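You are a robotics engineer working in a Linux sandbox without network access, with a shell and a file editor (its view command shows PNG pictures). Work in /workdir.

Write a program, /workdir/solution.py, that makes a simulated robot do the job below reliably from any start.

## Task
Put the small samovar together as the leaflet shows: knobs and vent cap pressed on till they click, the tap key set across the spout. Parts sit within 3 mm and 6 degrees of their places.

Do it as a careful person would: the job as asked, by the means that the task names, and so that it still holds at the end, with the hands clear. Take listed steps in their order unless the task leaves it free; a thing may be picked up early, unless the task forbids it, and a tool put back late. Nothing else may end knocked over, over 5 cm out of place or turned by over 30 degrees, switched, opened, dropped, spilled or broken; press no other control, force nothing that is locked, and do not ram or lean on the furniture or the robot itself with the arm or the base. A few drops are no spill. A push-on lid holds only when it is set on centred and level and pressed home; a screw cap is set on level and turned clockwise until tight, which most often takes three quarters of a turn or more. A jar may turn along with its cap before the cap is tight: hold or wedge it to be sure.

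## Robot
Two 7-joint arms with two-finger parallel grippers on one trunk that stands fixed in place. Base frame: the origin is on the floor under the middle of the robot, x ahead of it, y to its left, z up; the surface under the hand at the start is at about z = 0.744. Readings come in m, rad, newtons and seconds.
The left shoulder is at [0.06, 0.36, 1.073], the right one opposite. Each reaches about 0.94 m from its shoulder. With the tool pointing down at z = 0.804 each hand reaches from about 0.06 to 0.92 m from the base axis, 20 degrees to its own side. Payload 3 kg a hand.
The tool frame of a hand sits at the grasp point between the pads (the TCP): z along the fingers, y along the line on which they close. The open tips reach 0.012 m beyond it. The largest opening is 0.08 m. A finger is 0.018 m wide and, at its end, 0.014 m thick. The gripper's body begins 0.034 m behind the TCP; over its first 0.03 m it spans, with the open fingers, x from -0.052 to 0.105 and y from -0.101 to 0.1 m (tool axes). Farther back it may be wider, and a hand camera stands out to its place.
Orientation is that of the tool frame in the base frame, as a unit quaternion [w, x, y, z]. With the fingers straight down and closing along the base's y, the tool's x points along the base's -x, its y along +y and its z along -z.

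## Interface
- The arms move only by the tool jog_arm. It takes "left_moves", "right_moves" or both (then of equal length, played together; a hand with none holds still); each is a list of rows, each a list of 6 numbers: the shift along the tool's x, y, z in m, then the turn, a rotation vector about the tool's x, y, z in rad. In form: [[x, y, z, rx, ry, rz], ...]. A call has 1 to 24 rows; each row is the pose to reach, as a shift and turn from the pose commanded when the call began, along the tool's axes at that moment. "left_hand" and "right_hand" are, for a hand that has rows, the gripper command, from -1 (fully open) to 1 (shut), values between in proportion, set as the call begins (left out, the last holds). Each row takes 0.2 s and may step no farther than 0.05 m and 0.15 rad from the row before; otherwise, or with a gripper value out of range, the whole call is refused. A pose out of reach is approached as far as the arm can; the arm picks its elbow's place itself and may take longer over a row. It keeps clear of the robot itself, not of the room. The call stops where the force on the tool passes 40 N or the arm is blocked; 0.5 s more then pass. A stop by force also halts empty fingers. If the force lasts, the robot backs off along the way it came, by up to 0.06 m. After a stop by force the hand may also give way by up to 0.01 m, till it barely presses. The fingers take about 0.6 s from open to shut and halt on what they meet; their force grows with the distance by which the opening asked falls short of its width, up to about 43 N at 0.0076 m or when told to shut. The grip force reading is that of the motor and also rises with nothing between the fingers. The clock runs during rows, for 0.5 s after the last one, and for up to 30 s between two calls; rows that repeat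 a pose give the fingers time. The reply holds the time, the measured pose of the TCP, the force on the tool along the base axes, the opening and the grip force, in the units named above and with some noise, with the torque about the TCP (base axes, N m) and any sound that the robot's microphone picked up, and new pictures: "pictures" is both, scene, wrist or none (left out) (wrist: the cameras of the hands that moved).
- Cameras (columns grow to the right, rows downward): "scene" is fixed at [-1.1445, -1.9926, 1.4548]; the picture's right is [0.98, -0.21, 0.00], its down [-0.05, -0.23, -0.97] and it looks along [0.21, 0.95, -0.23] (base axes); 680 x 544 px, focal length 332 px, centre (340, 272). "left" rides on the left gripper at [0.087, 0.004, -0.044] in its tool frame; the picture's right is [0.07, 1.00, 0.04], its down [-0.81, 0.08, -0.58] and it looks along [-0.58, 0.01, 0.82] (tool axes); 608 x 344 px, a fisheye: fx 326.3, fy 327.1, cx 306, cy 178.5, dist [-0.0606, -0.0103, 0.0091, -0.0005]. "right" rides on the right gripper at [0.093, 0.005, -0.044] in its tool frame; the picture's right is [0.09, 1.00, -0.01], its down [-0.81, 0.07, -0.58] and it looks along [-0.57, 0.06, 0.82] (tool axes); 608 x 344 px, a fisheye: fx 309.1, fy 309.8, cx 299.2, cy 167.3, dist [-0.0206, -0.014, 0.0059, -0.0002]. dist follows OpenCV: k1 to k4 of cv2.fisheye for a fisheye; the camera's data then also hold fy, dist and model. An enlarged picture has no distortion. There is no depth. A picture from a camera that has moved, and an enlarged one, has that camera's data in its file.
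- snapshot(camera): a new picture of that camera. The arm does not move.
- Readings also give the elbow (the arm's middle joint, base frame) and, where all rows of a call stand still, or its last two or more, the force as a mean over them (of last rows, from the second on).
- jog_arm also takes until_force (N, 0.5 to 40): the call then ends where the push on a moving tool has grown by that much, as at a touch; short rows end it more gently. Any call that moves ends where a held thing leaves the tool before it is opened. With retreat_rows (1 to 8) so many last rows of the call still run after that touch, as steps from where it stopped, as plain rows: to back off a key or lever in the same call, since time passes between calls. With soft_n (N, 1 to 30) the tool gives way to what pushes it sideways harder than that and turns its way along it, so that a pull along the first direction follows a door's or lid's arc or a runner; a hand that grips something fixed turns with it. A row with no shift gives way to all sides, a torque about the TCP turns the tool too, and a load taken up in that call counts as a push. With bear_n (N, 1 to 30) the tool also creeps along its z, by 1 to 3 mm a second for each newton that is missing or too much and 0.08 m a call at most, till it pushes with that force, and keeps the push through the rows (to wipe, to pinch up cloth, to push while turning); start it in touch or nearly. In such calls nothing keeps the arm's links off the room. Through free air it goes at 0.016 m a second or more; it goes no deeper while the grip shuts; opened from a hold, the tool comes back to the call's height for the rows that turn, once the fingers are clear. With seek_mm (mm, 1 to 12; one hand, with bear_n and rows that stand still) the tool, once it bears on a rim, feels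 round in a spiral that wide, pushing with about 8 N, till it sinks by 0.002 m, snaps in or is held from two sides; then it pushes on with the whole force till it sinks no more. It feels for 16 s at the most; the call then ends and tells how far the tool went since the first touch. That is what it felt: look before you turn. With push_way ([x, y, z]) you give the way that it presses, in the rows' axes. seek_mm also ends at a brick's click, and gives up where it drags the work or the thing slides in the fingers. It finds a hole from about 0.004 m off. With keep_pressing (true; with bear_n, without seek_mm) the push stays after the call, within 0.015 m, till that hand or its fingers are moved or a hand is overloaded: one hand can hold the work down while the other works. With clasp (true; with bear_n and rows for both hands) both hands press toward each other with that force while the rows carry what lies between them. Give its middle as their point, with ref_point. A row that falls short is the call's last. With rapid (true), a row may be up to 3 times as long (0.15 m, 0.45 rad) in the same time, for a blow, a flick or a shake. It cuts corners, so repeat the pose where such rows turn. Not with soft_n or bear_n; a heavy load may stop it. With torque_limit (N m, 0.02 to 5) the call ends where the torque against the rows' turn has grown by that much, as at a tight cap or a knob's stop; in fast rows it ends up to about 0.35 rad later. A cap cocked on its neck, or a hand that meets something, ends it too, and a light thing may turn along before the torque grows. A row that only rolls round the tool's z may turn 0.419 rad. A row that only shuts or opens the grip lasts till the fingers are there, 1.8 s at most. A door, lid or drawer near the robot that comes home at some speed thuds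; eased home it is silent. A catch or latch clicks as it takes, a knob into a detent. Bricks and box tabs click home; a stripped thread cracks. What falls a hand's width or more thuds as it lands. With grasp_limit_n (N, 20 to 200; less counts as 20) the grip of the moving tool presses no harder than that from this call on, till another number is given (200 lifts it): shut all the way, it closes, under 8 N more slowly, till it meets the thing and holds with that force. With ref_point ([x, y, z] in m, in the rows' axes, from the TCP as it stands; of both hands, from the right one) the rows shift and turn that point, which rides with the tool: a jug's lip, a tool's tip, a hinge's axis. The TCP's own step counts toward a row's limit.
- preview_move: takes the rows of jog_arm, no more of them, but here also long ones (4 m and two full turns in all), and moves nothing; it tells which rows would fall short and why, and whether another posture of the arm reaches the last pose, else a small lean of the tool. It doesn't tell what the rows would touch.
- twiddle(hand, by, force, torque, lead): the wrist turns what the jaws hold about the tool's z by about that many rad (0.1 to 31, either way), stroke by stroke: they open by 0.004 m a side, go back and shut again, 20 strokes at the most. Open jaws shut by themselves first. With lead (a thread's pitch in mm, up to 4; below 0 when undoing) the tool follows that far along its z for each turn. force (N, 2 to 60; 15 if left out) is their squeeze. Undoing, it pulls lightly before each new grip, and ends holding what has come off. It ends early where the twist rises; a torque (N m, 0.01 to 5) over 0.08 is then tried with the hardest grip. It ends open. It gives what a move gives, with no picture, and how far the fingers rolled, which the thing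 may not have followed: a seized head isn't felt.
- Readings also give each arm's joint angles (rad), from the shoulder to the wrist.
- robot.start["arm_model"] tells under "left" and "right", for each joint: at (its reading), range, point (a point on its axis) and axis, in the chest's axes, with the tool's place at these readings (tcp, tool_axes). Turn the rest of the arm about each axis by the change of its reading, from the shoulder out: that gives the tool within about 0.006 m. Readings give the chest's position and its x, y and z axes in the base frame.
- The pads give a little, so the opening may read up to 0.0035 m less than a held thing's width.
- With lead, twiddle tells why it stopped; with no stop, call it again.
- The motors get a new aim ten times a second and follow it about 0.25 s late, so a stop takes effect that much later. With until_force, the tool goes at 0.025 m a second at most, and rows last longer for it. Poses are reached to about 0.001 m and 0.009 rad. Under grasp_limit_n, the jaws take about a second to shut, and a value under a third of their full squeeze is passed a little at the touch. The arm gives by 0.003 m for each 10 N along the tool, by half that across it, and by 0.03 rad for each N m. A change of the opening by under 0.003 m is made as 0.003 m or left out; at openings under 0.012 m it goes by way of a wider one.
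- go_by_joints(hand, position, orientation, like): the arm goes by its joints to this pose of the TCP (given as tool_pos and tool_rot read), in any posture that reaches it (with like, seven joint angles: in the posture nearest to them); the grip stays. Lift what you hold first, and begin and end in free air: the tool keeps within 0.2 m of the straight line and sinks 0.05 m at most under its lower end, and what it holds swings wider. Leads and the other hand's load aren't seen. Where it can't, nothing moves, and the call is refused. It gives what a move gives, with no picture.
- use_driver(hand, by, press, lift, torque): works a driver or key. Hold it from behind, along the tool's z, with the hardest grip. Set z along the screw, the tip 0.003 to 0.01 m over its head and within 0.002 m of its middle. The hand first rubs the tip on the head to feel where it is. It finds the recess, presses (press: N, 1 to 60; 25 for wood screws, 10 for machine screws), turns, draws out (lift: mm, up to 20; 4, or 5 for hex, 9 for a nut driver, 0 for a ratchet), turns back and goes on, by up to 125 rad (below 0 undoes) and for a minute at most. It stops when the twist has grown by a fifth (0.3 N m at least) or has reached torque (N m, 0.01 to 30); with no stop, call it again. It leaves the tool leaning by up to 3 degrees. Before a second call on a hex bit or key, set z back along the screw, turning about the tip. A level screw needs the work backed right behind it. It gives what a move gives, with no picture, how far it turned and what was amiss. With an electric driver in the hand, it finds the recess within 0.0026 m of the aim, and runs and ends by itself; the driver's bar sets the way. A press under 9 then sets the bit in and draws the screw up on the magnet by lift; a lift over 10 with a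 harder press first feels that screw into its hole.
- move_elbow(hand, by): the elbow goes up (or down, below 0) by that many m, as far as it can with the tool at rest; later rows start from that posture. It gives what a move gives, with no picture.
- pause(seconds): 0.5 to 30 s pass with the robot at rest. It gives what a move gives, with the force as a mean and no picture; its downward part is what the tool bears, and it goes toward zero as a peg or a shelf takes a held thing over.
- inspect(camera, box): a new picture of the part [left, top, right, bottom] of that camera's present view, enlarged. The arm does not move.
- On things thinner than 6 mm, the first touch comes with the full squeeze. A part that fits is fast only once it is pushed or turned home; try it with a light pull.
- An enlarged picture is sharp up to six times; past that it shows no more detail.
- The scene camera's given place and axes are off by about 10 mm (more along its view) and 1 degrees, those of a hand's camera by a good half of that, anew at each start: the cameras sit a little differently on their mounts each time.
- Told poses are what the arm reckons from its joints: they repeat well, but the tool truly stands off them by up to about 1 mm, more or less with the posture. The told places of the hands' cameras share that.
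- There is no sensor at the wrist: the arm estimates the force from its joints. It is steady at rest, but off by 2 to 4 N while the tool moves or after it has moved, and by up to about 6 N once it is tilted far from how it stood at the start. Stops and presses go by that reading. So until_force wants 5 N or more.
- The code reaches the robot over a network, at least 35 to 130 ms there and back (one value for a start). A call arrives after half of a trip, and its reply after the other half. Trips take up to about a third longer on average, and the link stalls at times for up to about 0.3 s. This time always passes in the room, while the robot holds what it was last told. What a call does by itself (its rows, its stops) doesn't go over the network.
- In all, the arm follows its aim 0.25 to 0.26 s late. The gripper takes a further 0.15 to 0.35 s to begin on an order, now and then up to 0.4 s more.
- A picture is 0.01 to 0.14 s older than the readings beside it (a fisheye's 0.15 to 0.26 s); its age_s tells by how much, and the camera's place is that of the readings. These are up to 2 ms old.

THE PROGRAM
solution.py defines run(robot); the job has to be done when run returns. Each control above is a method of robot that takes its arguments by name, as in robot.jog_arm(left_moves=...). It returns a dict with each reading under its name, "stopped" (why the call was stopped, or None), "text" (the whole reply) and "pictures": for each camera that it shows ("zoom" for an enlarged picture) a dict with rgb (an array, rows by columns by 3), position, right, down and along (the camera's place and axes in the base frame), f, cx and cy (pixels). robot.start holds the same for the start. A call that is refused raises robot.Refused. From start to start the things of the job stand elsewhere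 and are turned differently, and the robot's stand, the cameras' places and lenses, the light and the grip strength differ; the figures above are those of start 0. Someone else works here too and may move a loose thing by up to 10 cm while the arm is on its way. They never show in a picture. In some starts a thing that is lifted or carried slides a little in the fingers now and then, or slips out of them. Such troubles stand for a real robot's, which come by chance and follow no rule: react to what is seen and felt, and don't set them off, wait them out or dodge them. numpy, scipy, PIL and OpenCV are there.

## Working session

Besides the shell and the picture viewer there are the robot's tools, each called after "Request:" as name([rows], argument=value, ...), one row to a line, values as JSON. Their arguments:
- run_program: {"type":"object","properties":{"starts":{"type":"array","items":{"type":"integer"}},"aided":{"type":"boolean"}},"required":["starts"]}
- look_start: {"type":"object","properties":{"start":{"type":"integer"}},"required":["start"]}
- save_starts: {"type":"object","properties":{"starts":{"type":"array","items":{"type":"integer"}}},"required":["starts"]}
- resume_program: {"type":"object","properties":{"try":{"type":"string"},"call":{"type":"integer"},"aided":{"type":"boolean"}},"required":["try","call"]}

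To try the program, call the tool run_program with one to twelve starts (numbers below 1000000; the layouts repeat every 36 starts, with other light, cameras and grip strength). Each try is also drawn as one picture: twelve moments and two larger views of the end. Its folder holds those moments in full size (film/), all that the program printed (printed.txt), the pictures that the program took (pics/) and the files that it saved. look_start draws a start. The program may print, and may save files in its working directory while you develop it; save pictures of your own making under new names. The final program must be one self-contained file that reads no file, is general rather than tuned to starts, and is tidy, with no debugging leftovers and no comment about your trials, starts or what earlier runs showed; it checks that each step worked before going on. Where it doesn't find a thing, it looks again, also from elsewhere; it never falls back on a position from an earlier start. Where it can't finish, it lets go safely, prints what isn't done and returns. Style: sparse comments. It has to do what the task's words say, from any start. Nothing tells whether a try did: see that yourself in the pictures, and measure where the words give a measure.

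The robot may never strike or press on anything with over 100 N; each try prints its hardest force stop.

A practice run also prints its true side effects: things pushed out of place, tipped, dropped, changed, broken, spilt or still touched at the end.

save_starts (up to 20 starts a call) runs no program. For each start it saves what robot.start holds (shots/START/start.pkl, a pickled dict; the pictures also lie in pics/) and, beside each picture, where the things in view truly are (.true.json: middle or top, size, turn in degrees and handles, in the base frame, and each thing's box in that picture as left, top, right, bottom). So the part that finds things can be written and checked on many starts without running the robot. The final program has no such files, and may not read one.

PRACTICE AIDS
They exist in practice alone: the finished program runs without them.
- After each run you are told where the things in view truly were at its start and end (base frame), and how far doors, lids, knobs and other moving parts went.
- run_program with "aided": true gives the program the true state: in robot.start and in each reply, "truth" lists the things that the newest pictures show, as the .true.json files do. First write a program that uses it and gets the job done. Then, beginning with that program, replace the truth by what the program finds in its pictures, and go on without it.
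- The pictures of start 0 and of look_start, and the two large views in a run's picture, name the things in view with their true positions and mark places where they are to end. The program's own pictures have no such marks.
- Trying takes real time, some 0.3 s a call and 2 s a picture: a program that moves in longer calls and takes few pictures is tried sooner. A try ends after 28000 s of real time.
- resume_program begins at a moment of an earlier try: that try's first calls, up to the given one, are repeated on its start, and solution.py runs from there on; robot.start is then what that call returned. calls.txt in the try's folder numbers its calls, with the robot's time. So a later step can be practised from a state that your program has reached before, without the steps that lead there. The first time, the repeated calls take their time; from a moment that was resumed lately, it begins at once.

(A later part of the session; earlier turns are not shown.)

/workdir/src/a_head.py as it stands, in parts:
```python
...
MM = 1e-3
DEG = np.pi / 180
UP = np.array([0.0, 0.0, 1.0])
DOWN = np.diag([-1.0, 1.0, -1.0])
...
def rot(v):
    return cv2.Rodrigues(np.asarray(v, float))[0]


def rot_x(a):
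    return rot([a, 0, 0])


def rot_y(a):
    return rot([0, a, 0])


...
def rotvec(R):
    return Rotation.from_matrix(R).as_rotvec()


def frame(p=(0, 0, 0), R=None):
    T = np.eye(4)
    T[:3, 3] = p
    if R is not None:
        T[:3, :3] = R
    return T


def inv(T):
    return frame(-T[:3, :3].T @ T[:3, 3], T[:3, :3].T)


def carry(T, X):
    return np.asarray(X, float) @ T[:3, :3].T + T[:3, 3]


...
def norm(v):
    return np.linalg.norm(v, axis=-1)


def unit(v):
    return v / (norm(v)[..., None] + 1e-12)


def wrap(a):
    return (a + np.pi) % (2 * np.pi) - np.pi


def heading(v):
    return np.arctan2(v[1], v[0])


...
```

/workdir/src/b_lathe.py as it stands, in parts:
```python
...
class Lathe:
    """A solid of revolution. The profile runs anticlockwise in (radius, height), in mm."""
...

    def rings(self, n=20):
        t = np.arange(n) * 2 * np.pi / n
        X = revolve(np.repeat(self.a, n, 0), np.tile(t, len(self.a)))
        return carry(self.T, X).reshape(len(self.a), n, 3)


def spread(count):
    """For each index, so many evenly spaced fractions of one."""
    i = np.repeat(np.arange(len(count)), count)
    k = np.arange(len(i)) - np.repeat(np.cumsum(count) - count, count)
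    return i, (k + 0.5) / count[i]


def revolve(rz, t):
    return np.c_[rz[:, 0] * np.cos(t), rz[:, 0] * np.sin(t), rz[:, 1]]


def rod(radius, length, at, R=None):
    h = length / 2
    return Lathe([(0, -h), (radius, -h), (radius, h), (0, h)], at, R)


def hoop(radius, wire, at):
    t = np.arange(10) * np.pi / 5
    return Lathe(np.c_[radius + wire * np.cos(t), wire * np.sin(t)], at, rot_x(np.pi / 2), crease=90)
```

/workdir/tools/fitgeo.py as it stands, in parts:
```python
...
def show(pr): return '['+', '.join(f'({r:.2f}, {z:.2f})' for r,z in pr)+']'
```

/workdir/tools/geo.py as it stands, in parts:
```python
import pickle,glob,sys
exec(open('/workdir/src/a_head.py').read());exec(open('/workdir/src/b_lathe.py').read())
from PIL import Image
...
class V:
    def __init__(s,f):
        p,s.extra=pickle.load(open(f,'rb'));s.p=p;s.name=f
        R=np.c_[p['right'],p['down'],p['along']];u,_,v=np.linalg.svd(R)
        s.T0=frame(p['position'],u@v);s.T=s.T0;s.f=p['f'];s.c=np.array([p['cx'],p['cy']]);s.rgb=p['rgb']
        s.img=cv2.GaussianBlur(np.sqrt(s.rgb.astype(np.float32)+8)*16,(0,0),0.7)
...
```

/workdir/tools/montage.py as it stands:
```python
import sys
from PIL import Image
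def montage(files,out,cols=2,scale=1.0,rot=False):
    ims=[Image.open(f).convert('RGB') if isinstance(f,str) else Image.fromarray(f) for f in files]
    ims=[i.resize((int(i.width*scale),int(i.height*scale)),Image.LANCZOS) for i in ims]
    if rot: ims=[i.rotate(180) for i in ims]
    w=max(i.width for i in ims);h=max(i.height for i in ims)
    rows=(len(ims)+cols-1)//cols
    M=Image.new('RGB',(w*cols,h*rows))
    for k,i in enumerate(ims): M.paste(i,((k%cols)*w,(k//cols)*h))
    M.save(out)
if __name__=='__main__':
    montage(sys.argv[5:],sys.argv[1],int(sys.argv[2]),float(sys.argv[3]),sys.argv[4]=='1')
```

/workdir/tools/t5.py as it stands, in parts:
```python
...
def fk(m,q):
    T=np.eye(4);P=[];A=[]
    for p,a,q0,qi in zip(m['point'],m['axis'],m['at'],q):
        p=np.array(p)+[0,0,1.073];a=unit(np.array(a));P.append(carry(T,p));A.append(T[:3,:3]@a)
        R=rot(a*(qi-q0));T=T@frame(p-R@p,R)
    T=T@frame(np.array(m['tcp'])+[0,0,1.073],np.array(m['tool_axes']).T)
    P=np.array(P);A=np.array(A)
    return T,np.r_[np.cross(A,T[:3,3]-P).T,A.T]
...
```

View /workdir/view/m1.png

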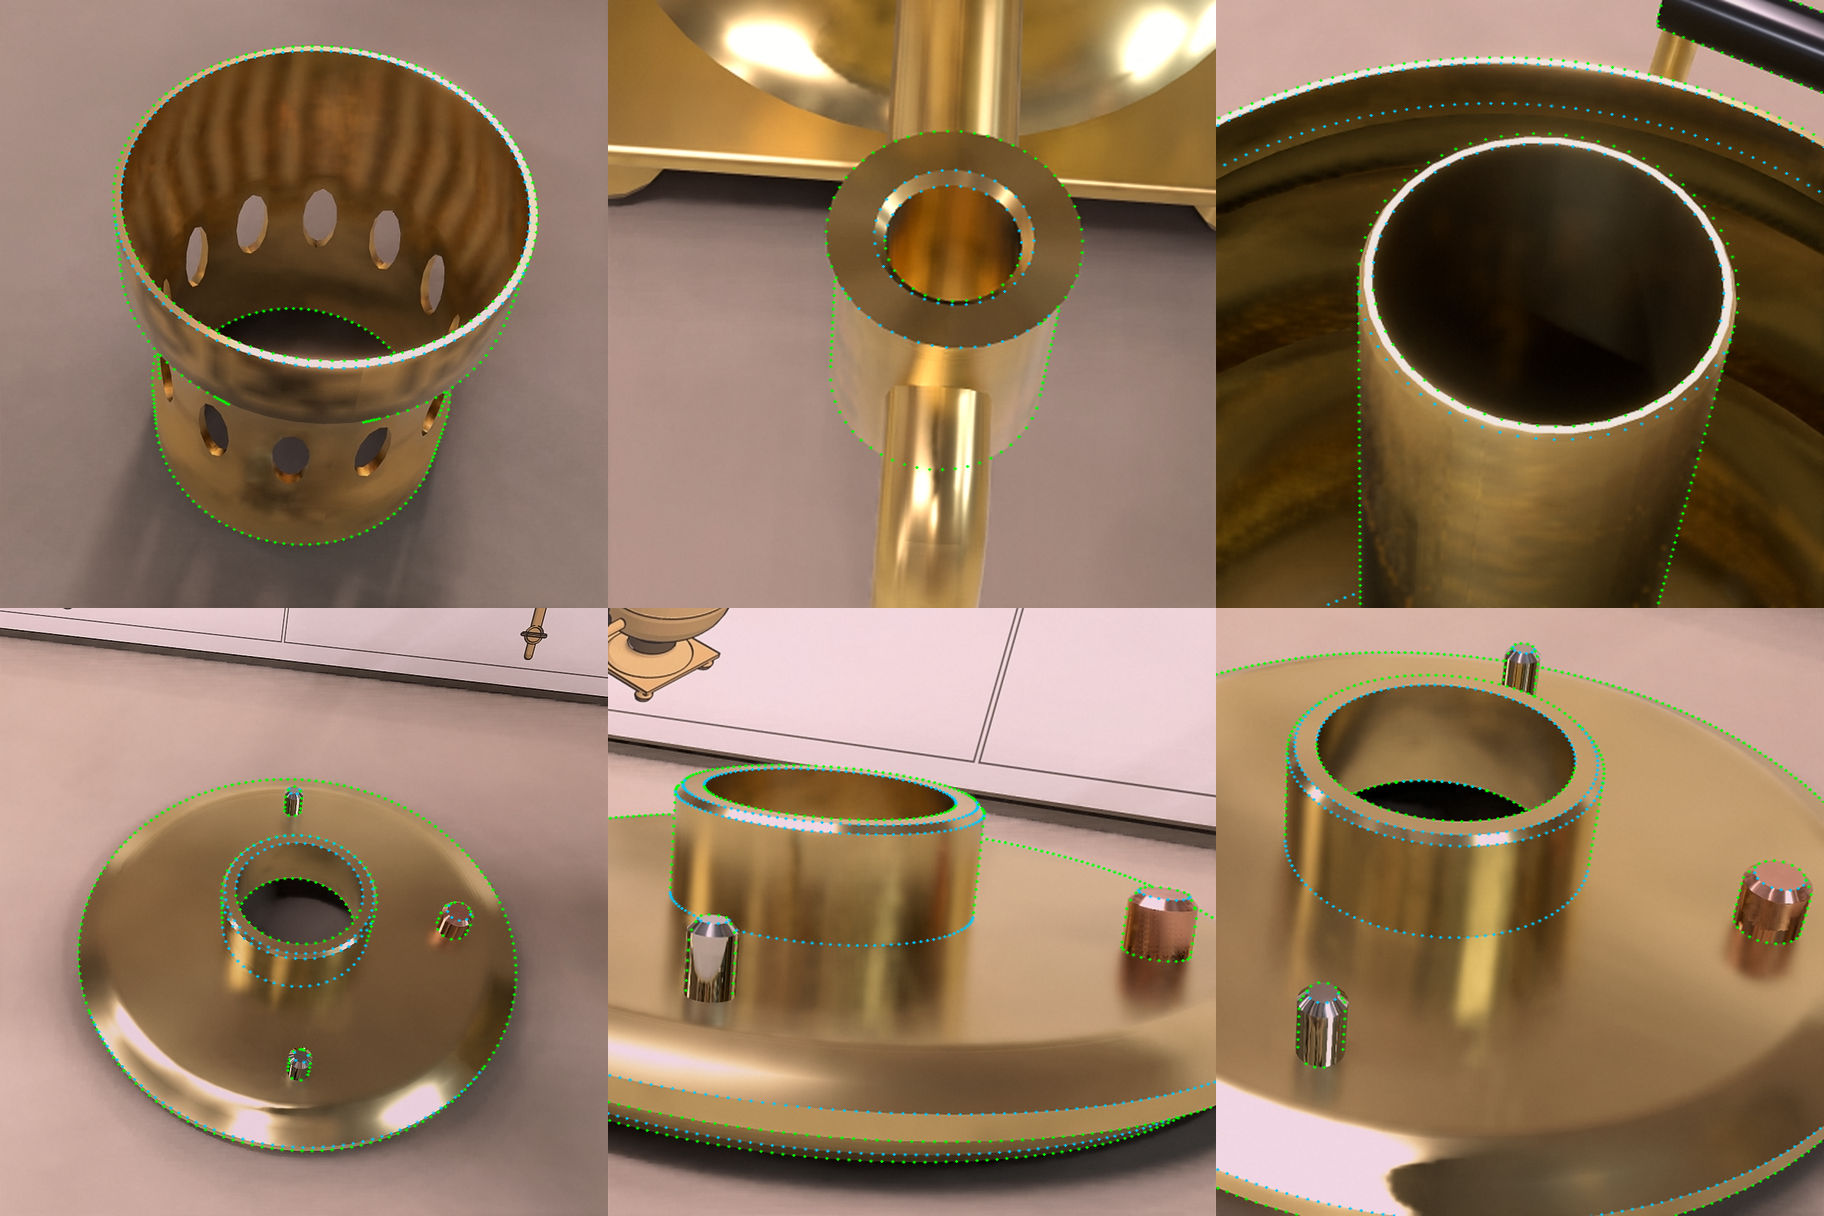

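```bash
cd /workdir; python3 - <<'E'
s=open('src/b_lathe.py').read()
open('tools/lathe_old.py','w').write(s)
s=s.replace("at, rot_x(np.pi / 2), crease=90)","at, rot_y(np.pi / 2), crease=90)")
s=s.replace("t = np.arange(10) * np.pi / 5","t = (np.arange(10) + 0.25) * np.pi / 5")
open('src/b_lathe.py','w').write(s)
g=open('tools/geo.py').read().replace('/workdir/src/b_lathe.py','/workdir/tools/lathe_old.py');open('tools/geo.py','w').write(g)
E
cat > src/c_kit.py <<'E'
class Shape:
    """A part made of lathes, with its origin in the middle of its foot and z along its axis."""

    def __init__(self, lathes, scale):
        self.lathes, self.scale = lathes, scale
        self.rings = [lathe.rings() * scale for lathe in lathes]
        self.corners = np.concatenate(self.rings).reshape(-1, 3)
        self.height = self.corners[:, 2].max()
        self.middle = np.array([0, 0, self.height / 2])
        self.radius = norm(self.corners - self.middle).max()
        self.cloud = scale * np.concatenate([lathe.surface(7 * MM) for lathe in lathes])

    def edges(self, eye, step):
        found = [lathe.edges(eye / self.scale, step / self.scale) for lathe in self.lathes]
        X, tangents, outline = map(np.concatenate, zip(*found))
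        return X * self.scale, tangents, outline

    def hides(self, X, eye):
        hidden = np.zeros(len(X), bool)
        for lathe in self.lathes:
            hidden[~hidden] = lathe.hides(X[~hidden] / self.scale, eye / self.scale)
        return hidden


def make_kit(scale):
    """The parts' shapes. The body's x points along the spout, the lid's toward the vent."""
    level = rot_y(np.pi / 2)
    pin = [(0, 13), (2.72, 13), (2.72, 20), (1.8, 22), (0, 22)]
    kit = {
        "body": [
            Lathe([(0, 50), (33, 50), (61, 66.3), (70.2, 79.1), (75.9, 104.4), (75.9, 144.9),
                   (73.2, 160.5), (70.4, 165.7), (63.3, 171.8), (64, 178.1), (63, 178.1),
                   (62, 171.8), (72, 154), (72, 103), (51, 61), (17, 53), (17, 217),
                   (16.5, 218.1), (15.7, 218.1), (15.7, 61), (0, 61)], crease=55),
            Lathe([(0, 66), (6.1, 66), (10.5, 72), (10.5, 95), (11.5, 98), (7.15, 98),
                   (6.15, 97), (6.15, 72), (0, 72)], (118, 0, 0), crease=40),
            rod(5.3, 50, (0, 102, 152), level), rod(5.3, 50, (0, -102, 152), level),
            rod(5.8, 44, (88, 0, 82), level)],
        "key": [
            Lathe([(0, 0), (4, 0), (5.48, 2), (5.48, 22), (8.96, 22), (8.96, 25), (4, 28),
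                   (0, 28)], crease=40),
            hoop(6.4, 2.5, (0, 7.5, 36)), hoop(6.4, 2.5, (0, -7.5, 36)), hoop(6.4, 2.5, (0, 0, 46))],
        "basket": [
            Lathe([(0, 0), (11.5, 0), (13.3, 3), (13.3, 50), (16.96, 50), (16.96, 62), (13.95, 62),
                   (12.2, 60), (12.2, 2), (0, 2)])],
        "lid": [
            Lathe([(19, 11), (56, 7), (57.5, 0), (58.5, 0), (59.7, 1.5), (59.7, 6), (66, 6), (66, 9),
                   (57.8, 13), (22, 13), (22, 28), (21, 29), (18, 29), (18, 12)]),
            Lathe(pin, (0, 47, 0)), Lathe(pin, (0, -47, 0)),
            Lathe([(0, 13), (4.47, 13), (4.47, 19), (3.3, 21), (0, 21)], (47, 0, 0))],
        "knob": [
            Lathe([(0, 10), (3.35, 10), (3.35, 1), (4.35, 0), (6.96, 0), (6.96, 4), (8.93, 7),
                   (8.93, 18), (5.96, 22), (0, 22)], crease=40)],
        "cap": [
            Lathe([(0, 9), (5.1, 9), (5.1, 1), (6.1, 0), (8.46, 0), (8.46, 12), (5.5, 14.5), (0, 15)],
                  crease=40)],
        "damper": [
            Lathe([(0, 0), (11.1, 0), (12.3, 1.5), (12.3, 7), (16.96, 7), (16.96, 9), (6.5, 12),
                   (6.5, 22), (4, 25), (0, 25)], crease=45)],
        "crown": [
            Lathe([(23.3, 0), (25.8, 0), (25.8, 13), (24.5, 15), (24.5, 39), (28.95, 47.5),
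                   (28.95, 62), (27.9, 62), (27.9, 47.5), (23.3, 39.3)], crease=45)],
    }
    return {name: Shape(lathes, scale) for name, lathes in kit.items()}


E
python3 - <<'E'
s=open('/workdir/src/b_lathe.py').read()
s=s.replace('''    def rings(self, n=20):''','''    def surface(self, step):
        i, u = spread(np.floor(norm(self.b - self.a) / step).astype(int) * self.face)
        rz = np.r_[self.a, self.a[i] + u[:, None] * (self.b - self.a)[i]]
        i, t = spread(np.ceil(2 * np.pi * rz[:, 0] / step + 4).astype(int))
        return carry(self.T, revolve(rz[i], 2 * np.pi * t))

    def rings(self, n=20):''')
open('/workdir/src/b_lathe.py','w').write(s)
E
cat > src/d_vision.py <<'E'
# ---------------------------------------------------------------- vision

class Camera:
    """How a hand camera truly sits against its told place."""

    def __init__(self):
        self.error = np.eye(4)


class View:
    """One picture with its camera model."""

    def __init__(self, picture, camera):
        u, _, v = np.linalg.svd(np.c_[picture["right"], picture["down"], picture["along"]])
        self.told = frame(picture["position"], u @ v)
        self.camera = camera
        self.rgb = np.asarray(picture["rgb"], np.uint8)
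        self.size = np.array(self.rgb.shape[1::-1])
        self.f = np.array([picture["f"], picture.get("fy", picture["f"])])
        self.centre = np.array([picture["cx"], picture["cy"]])
        self.dist = picture["dist"] if picture.get("model") == "fisheye" else None
        self.tone = cv2.GaussianBlur(16 * np.sqrt(self.rgb.astype(np.float32) + 8), (0, 0), 0.8)
        self._gaps, self._pull = None, {}

    @property
    def T(self):
        return self.told @ self.camera.error

    @property
    def eye(self):
        return self.T[:3, 3]

    def bend(self, t):
        return t * np.polyval(np.r_[self.dist[::-1], 1], t * t)

    def pixels(self, Y):
        """Pixels of points given in the camera's own frame."""
        if self.dist is None:
            return self.centre + self.f * Y[..., :2] / np.maximum(Y[..., 2:], 1e-3)
        r = norm(Y[..., :2])[..., None] + 1e-12
        t = np.minimum(np.arctan2(r, Y[..., 2:]), 1.5)
        return self.centre + self.f * self.bend(t) * Y[..., :2] / r

    def project(self, X):
        return self.pixels(carry(inv(self.T), X))

    def inside(self, uv, border=3):
        return ((uv >= border) & (uv <= self.size - 1 - border)).all(-1)

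    def pixel_size(self, X):
        return norm(X - self.eye) / self.f[0]

    def gaps(self):
        """Distance in pixels to the nearest edge, for each of eight edge directions."""
        if self._gaps is None:
            gx, gy = (cv2.Scharr(self.tone, cv2.CV_32F, a, 1 - a, scale=1 / 32) for a in (1, 0))
            xx, yy, xy = (gx * gx).sum(2), (gy * gy).sum(2), (gx * gy).sum(2)
            way = 0.5 * np.arctan2(2 * xy, xx - yy)
            size = 20 * np.sqrt((xx + yy + np.hypot(xx - yy, 2 * xy)) / 2)
            low = max(40.0, 3.5 * float(np.percentile(size, 25)))
            edge = cv2.Canny((size * np.cos(way)).astype(np.int16), (size * np.sin(way)).astype(np.int16),
                             low, 1.7 * low, L2gradient=True) > 0
            self._gaps = np.array([
                cv2.distanceTransform((~edge | (np.cos(2 * way - k * np.pi / 4) < 0.72)).astype(np.uint8),
                                      cv2.DIST_L2, 3) for k in range(8)])
        return self._gaps

    def pull(self, blur):
        """Nearness to an edge by direction, lessened where edges crowd."""
        if blur not in self._pull:
            near = np.exp(-0.5 * (np.minimum(self.gaps(), 6 * blur) / blur) ** 2)
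            box = (int(12 * blur) | 1,) * 2
            self._pull = {blur: np.array([m - 0.6 * cv2.blur(m, box) for m in near])}
        return self._pull[blur]

    def silhouette(self, shape, T):
        mask = np.zeros(self.rgb.shape[:2], np.uint8)
        for rings in shape.rings:
            uv = np.clip(self.project(carry(T, rings)), -4000, 4000).round().astype(np.int32)
            for a, b in zip(uv, uv[1:]):
                cv2.fillConvexPoly(mask, cv2.convexHull(np.r_[a, b]), 1)
        return mask


class Trace:
    """The edges of a posed shape that a view should show."""

    def __init__(self, shape, T, view, others=(), count=170):
        eye = carry(np.linalg.inv(T), view.eye)
        pixel = view.pixel_size(carry(T, shape.middle))
        step = max(min(shape.radius, 250 * pixel) * 2 * np.pi / count, pixel)
        X, tangents, outline = shape.edges(eye, step)
        keep = view.inside(view.project(carry(T, X)))
        keep[keep] = ~shape.hides(X[keep], eye)
        for other, pose in others:
            keep[keep] = ~other.hides(carry(inv(pose) @ T, X[keep]), carry(inv(pose), view.eye))
        self.view, self.X = view, X[keep]
        self.uv = view.project(carry(T, self.X))
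        along = unit(view.project(carry(T, self.X + 1e-4 * tangents[keep])) - self.uv)
        self.normal = np.c_[-along[:, 1], along[:, 0]]
        self.way = np.round(heading(self.normal.T) * 8 / np.pi).astype(int) % 8
        self.weight = np.where(outline[keep], 1.0, 0.5)

    def support(self):
        """The share of these edges that the picture has."""
        u, v = self.uv.round().astype(int).T
        near = np.exp(-0.5 * (self.view.gaps()[self.way, v, u] / 1.6) ** 2)
        return (near * self.weight).sum() / (self.weight.sum() + 5)

    def slide(self, shifts, blur):
        """How well the edges match at each of many pixel shifts."""
        uv = (self.uv.round().astype(int) + shifts.round().astype(int)[:, None])
        seen = self.view.inside(uv, 0)
        uv[~seen] = 0
        near = self.view.pull(blur)[self.way, uv[..., 1], uv[..., 0]] * seen
        return near @ self.weight / (self.weight.sum() + 5)

    def offsets(self, reach):
        """How far along its normal each point's edge lies, and how much it counts."""
        if not len(self.X):
            return np.zeros(0), np.zeros(0)
        k = np.arange(-reach - 1, reach + 1.01, 0.5)
        line = self.uv[:, None] + self.normal[:, None] * k[:, None]
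        side = (self.normal[:, ::-1] * [1.3, -1.3])[:, None]
        tone = sum(cv2.remap(self.view.tone, (line + s * side).astype(np.float32), None, cv2.INTER_LINEAR,
                             borderMode=cv2.BORDER_REPLICATE) for s in (-1, 0, 1)) / 3
        g = norm(tone[:, 2:] - tone[:, :-2])
        a, b, c, k = g[:, :-2], g[:, 1:-1], g[:, 2:], k[2:-2]
        merit = ((b >= c) & (b > a)) * b / (b + 12) * np.exp(-0.5 * (k / (0.7 * reach)) ** 2)
        best = np.arange(len(g)), merit.argmax(1)
        a, b, c = a[best], b[best], c[best]
        off = k[best[1]] + 0.25 * np.clip((a - c) / np.minimum(a - 2 * b + c, -1e-6), -1, 1)
        trust = (merit[best] > 0) * np.clip((b - 2) / 4, 0, 1)
        return off, self.weight * trust / (1 + (off / max(0.7, reach / 2.5)) ** 2) ** 2


def nudged(T, pivot, x, axes=np.eye(3)):
    """T shifted by x[:3] and turned by x[3:] about a point of its own, both along the given axes."""
    c = carry(T, pivot)
    R = rot(axes @ x[3:6])
    return frame(c - R @ c + axes @ x[:3], R) @ T


def adjust(shape, views, place, x, doubt, reaches, others=(), count=170):
    """Fits parameters x to the pictures' edges. place(x, k) is the shape's pose for view k."""
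    x = np.array(x, float)
    for reach in reaches:
        H, g = np.diag(doubt ** -2.0), -x / doubt ** 2
        for k, view in enumerate(views):
            trace = Trace(shape, place(x, k), view, others, count)
            off, weight = trace.offsets(reach)
            moved = np.array([carry(place(x + 1e-5 * e, k), trace.X) for e in np.eye(len(x))])
            J = ((view.project(moved) - trace.uv) * trace.normal).sum(2) / 1e-5
            weight = weight / max(2.0, reach / 2) ** 2
            H, g = H + (J * weight) @ J.T, g + J @ (weight * off)
        x += np.linalg.solve(H, g)
    return x


def disc_grid(radius, step):
    k = np.arange(-np.floor(radius / step), np.floor(radius / step) + 1) * step
    points = np.stack(np.meshgrid(k, k), -1).reshape(-1, 2)
    return points[norm(points) <= radius]


def scan(shape, guesses, views, radius, level, others=()):
    """Slides each guess about, level or across the view. Gives (score, guess, shift), best first."""
    middle = carry(guesses[0], shape.middle)
    pixel = min(view.pixel_size(middle) for view in views)
    blur = float(np.clip(np.round(max(shape.radius / 40, radius / 30) / pixel), 2, 6))
    across = unit(np.cross(middle - views[0].eye, views[0].T[:3, 1]))
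    plane = np.eye(3)[:2] if level else np.array([across, unit(np.cross(across, middle - views[0].eye))])
    shifts = disc_grid(radius, 1.2 * blur * pixel) @ plane
    found = []
    for T in guesses:
        middle = carry(T, shape.middle)
        score = np.mean([Trace(shape, T, view, others, 90).slide(
            view.project(middle + shifts) - view.project(middle), blur) for view in views], 0)
        found.append((score.max(), T, shifts[score.argmax()]))
    return sorted(found, key=lambda f: -f[0])


def locate(shape, guesses, views, radius, doubt, level=True, axes=np.eye(3), others=(), tries=3):
    """The pose near one of the guesses that fits the views best, and its support.

    doubt gives how far the truth may be from a guess along and about the axes, in mm and degrees.
    """
    doubt = np.array(doubt) * np.repeat([MM, DEG], 3)
    fits = []
    for _, guess, shift in scan(shape, guesses, views, radius, level, others)[:tries]:
        def place(x, _=0):
            return nudged(guess, shape.middle, x, axes)
        start = np.r_[shift @ axes, 0, 0, 0]
        T = place(adjust(shape, views, place, start, doubt, (12, 8, 6, 4, 3, 2, 2), others))
        fits.append((T, np.mean([Trace(shape, T, view, others).support() for view in views])))
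    return max(fits, key=lambda f: f[1])


E
cat > src/f_kin.py <<'E'
# ---------------------------------------------------------------- arms

class Chain:
    """An arm's kinematics, for many postures at once."""

    def __init__(self, model, chest):
        self.points = carry(chest, model["point"])
        self.axes = unit(np.array(model["axis"])) @ chest[:3, :3].T
        self.tool = chest @ frame(model["tcp"], rot(rotvec(np.array(model["tool_axes"]).T)))
        self.zero = np.array(model["at"])
        self.low, self.high = np.array(model["range"]).T
        self.shoulder = self.points[0]
        self.side = np.sign(self.shoulder[1])
        self.skews = [np.cross(np.eye(3), axis) for axis in self.axes]

    def forward(self, q):
        """Tool poses, and the joints' points and axes."""
        R, p = np.tile(np.eye(3), (len(q), 1, 1)), np.zeros((len(q), 3))
        P, A = np.empty((2, len(q), 7, 3))
        for j, K in enumerate(self.skews):
            P[:, j], A[:, j] = R @ self.points[j] + p, R @ self.axes[j]
            t = (q[:, j] - self.zero[j])[:, None, None]
            R = R @ (np.eye(3) + np.sin(t) * K + (1 - np.cos(t)) * (K @ K))
            p = P[:, j] - R @ self.points[j]
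        T = np.tile(np.eye(4), (len(q), 1, 1))
        T[:, :3, :3], T[:, :3, 3] = R, p
        return T @ self.tool, P, A

    def follow(self, q, paths):
        """The joint angles along each path of poses, and how much room they keep (rad)."""
        q = np.array(np.broadcast_to(q, (len(paths), 7)))
        track, room = [], []
        for goal in paths.swapaxes(0, 1):
            before = q
            for _ in range(3):
                T, P, A = self.forward(q)
                E = goal[:, :3, :3] @ T[:, :3, :3].swapaxes(1, 2)
                twist = (E - E.swapaxes(1, 2))[:, [2, 0, 1], [1, 2, 0]] / 2
                miss = np.c_[goal[:, :3, 3] - T[:, :3, 3], twist]
                J = np.concatenate([np.cross(A, T[:, None, :3, 3] - P), A], 2)
                step = J @ np.linalg.solve(J.swapaxes(1, 2) @ J + 1e-5 * np.eye(6), miss[..., None])
                q = q + np.clip(step[..., 0], -0.4, 0.4)
            limits = np.minimum(q - self.low, self.high - q).min(1)
            lost = (norm(miss) > 0.004) | (np.abs(q - before).max(1) > 0.7)
            room.append(np.where(lost, -1, np.minimum(limits, q[:, 3] - STRAIGHT_ELBOW)))
            track.append(q)
        return np.stack(track, 1), np.stack(room, 1)

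    def spheres(self, q):
        """Centres and radii of spheres that cover the links."""
        T, P, A = self.forward(q)
        wrist, elbow, bulge = P[:, 5], P[:, 3], A[:, 5]
        back = A[:, 4] * np.sign(((elbow - wrist) * A[:, 4]).sum(1))[:, None]
        balls = [(T[:, :3, 3] - d * T[:, :3, 2], 0.047) for d in (0.135, 0.16, 0.19, 0.22, 0.245)]
        balls += [(wrist + d * bulge, 0.057) for d in (-0.01, 0.025, 0.055, 0.08)]
        balls += [((wrist + balls[3][0]) / 2, 0.05)]
        balls += [(wrist + d * back + 0.08 * bulge, 0.038) for d in (0.06, 0.1, 0.14)]
        balls += [(wrist + 0.18 * back + 0.04 * bulge, 0.055)]
        balls += [(wrist + d * back, 0.062) for d in (0.22, 0.27, 0.32)]
        balls += [(elbow + d * A[:, 3], 0.07) for d in (-0.05, 0.05)]
        balls += [(elbow + t * (P[:, 0] - elbow), 0.1) for t in (0.4, 0.7, 1)]
        return np.stack([c for c, _ in balls], 1), np.array([r for _, r in balls])

    def stance(self, T):
        """Poses as position, lean and a heading that doesn't wrap within the wrist's range."""
        z = T[..., :3, 2]
        lean = unit(np.cross(-UP, z)) * np.arccos(np.clip(-z[..., 2:], -1, 1))
        x = Rotation.from_rotvec(-lean).apply(-T[..., :3, 0])
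        middle = heading((T[..., :3, 3] - 0.2 * z - self.shoulder).T) - self.side * np.pi / 4
        turn = middle + wrap(heading(x.T) - middle)
        return np.concatenate([T[..., :3, 3], lean, turn[..., None]], -1)

    def paths(self, start, goals, height, draw_in=0.0):
        """Paths that rise to a height, cross over and come down, drawn in toward the shoulder."""
        b = self.stance(goals)
        a = np.broadcast_to(self.stance(start), b.shape)
        tops = []
        for end in (a, b):
            top = end.copy()
            top[:, 2] = np.maximum(top[:, 2], height)
            inward = unit(self.shoulder[:2] - top[:, :2])
            top[:, :2] += inward * draw_in * (top[:, 2:3] - end[:, 2:3])
            tops.append(top)
        s = np.concatenate([np.linspace(a, tops[0], 8, endpoint=False, axis=1),
                            np.linspace(tops[0], tops[1], 22, endpoint=False, axis=1),
                            np.linspace(tops[1], b, 9, axis=1)], 1)
        flat = s.reshape(-1, 7)
        T = np.tile(np.eye(4), (len(flat), 1, 1))
        turned = Rotation.from_rotvec(flat[:, 3:6]) * Rotation.from_rotvec(flat[:, 6:] * UP)
        T[:, :3, :3], T[:, :3, 3] = turned.as_matrix() @ DOWN, flat[:, :3]
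        return T.reshape(len(b), -1, 4, 4)


def hand_boxes(opening):
    """Boxes that cover the hand, margins included, as (centre, half size) in the tool frame."""
    y = opening / MM / 2
    fingers = [(-9.5, 9.5, y, y + 15, -7, 10.5), (-7.5, 7.5, y, y + 15, -7, 12.5),
               (-11, 11, y + 4, y + 22, -20, -6), (-12, 12, y + 10, y + 28, -34, -18)]
    boxes = fingers + [(a, b, -d, -c, e, f) for a, b, c, d, e, f in fingers] + [
        (-20, 20, -106, 106, -60, -32.5), (-25, 25, -107, 107, -140, -45),
        (-36, 36, -95, 95, -140, -75), (-55, -25, -20, 20, -90, -44),
        (68, 112, -20, 20, -90, -42), (25, 75, -10, 10, -105, -66)]
    boxes = np.array(boxes).reshape(-1, 3, 2) * MM
    return boxes.mean(2), (boxes[..., 1] - boxes[..., 0]) / 2


def hand_corners(opening):
    centre, half = hand_boxes(opening)
    signs = np.array([(a, b, c) for a in (-1, 1) for b in (-1, 1) for c in (-1, 1)])
    return centre[:, None] + half[:, None] * signs


E
sed -i 's/^DOWN = .*/&\nSTRAIGHT_ELBOW = 0.62/' src/a_head.py
cat > tools/lib.py <<'E'
import pickle,glob,sys,json,time,os
for _f in sorted(glob.glob('/workdir/src/*.py')): exec(compile(open(_f).read(),_f,'exec'))
from PIL import Image
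sys.path.insert(0,'/workdir/tools')
from montage import montage
np.set_printoptions(precision=4,suppress=True,linewidth=160)
def loadpic(f):
    p=json.load(open(f[:-4]+'.json'));p['rgb']=np.array(Image.open(f).convert('RGB'))
    if 'dist' in p:p['dist']=np.array(p['dist'])
    return p
def draw(v,items,k=1,others=()):
    im=cv2.resize(v.rgb,None,fx=k,fy=k,interpolation=cv2.INTER_CUBIC)
    for shape,T in items:
        t=Trace(shape,T,v,others)
        for q,o in zip(t.uv,t.weight):
            cv2.circle(im,tuple(np.round(((q+0.5)*k-0.5)*16).astype(int)),14,(0,255,0) if o==1 else (0,200,255),-1,cv2.LINE_AA,4)
    return im
def truth(s):
    seen={}
    for c in ['scene','left','right']:
        for t in json.load(open(f'/workdir/shots/{s}/pics/000_{c}.true.json'))['things']: seen[(t['name'],tuple(t['centre']))]=t
    return list(seen.values())
E
cat > tools/t7.py <<'E'
from lib import *
st=pickle.load(open('../shots/0/start.pkl','rb'));ims=[]
for f,h in [('004_start0/h0','right'),('004_start0/h3','right'),('004_start0/h1','right'),('007_start0/arm0','left'),('007_start0/arm1','left'),('004_start0/h5','right')]:
    p,e=pickle.load(open('../runs/'+f+'.pkl','rb'));c=Camera();c.error=frame([0,0,0.02 if h=='left' else 0]);v=View(p,c)
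    ch=Chain(st['arm_model'][h],frame([0,0,1.073]));q=np.array([e['last'][h+'_joint angles']]);C,r=ch.spheres(q);T=ch.forward(q)[0][0]
    im=v.rgb.copy()
    for c,r in zip(C[0],r):cv2.circle(im,tuple(v.project(c).astype(int)),int(r/v.pixel_size(c)),(255,0,0),1)
    for b in hand_corners(e['last'][h+'_grip_width']):cv2.polylines(im,[cv2.convexHull(v.project(carry(T,b)).astype(np.int32))],True,(0,200,0))
    ims.append(im)
montage(ims,'../view/m1.png',3,0.85,True)
E
cd tools; python3 t7.py
```

```text
(no output)
```

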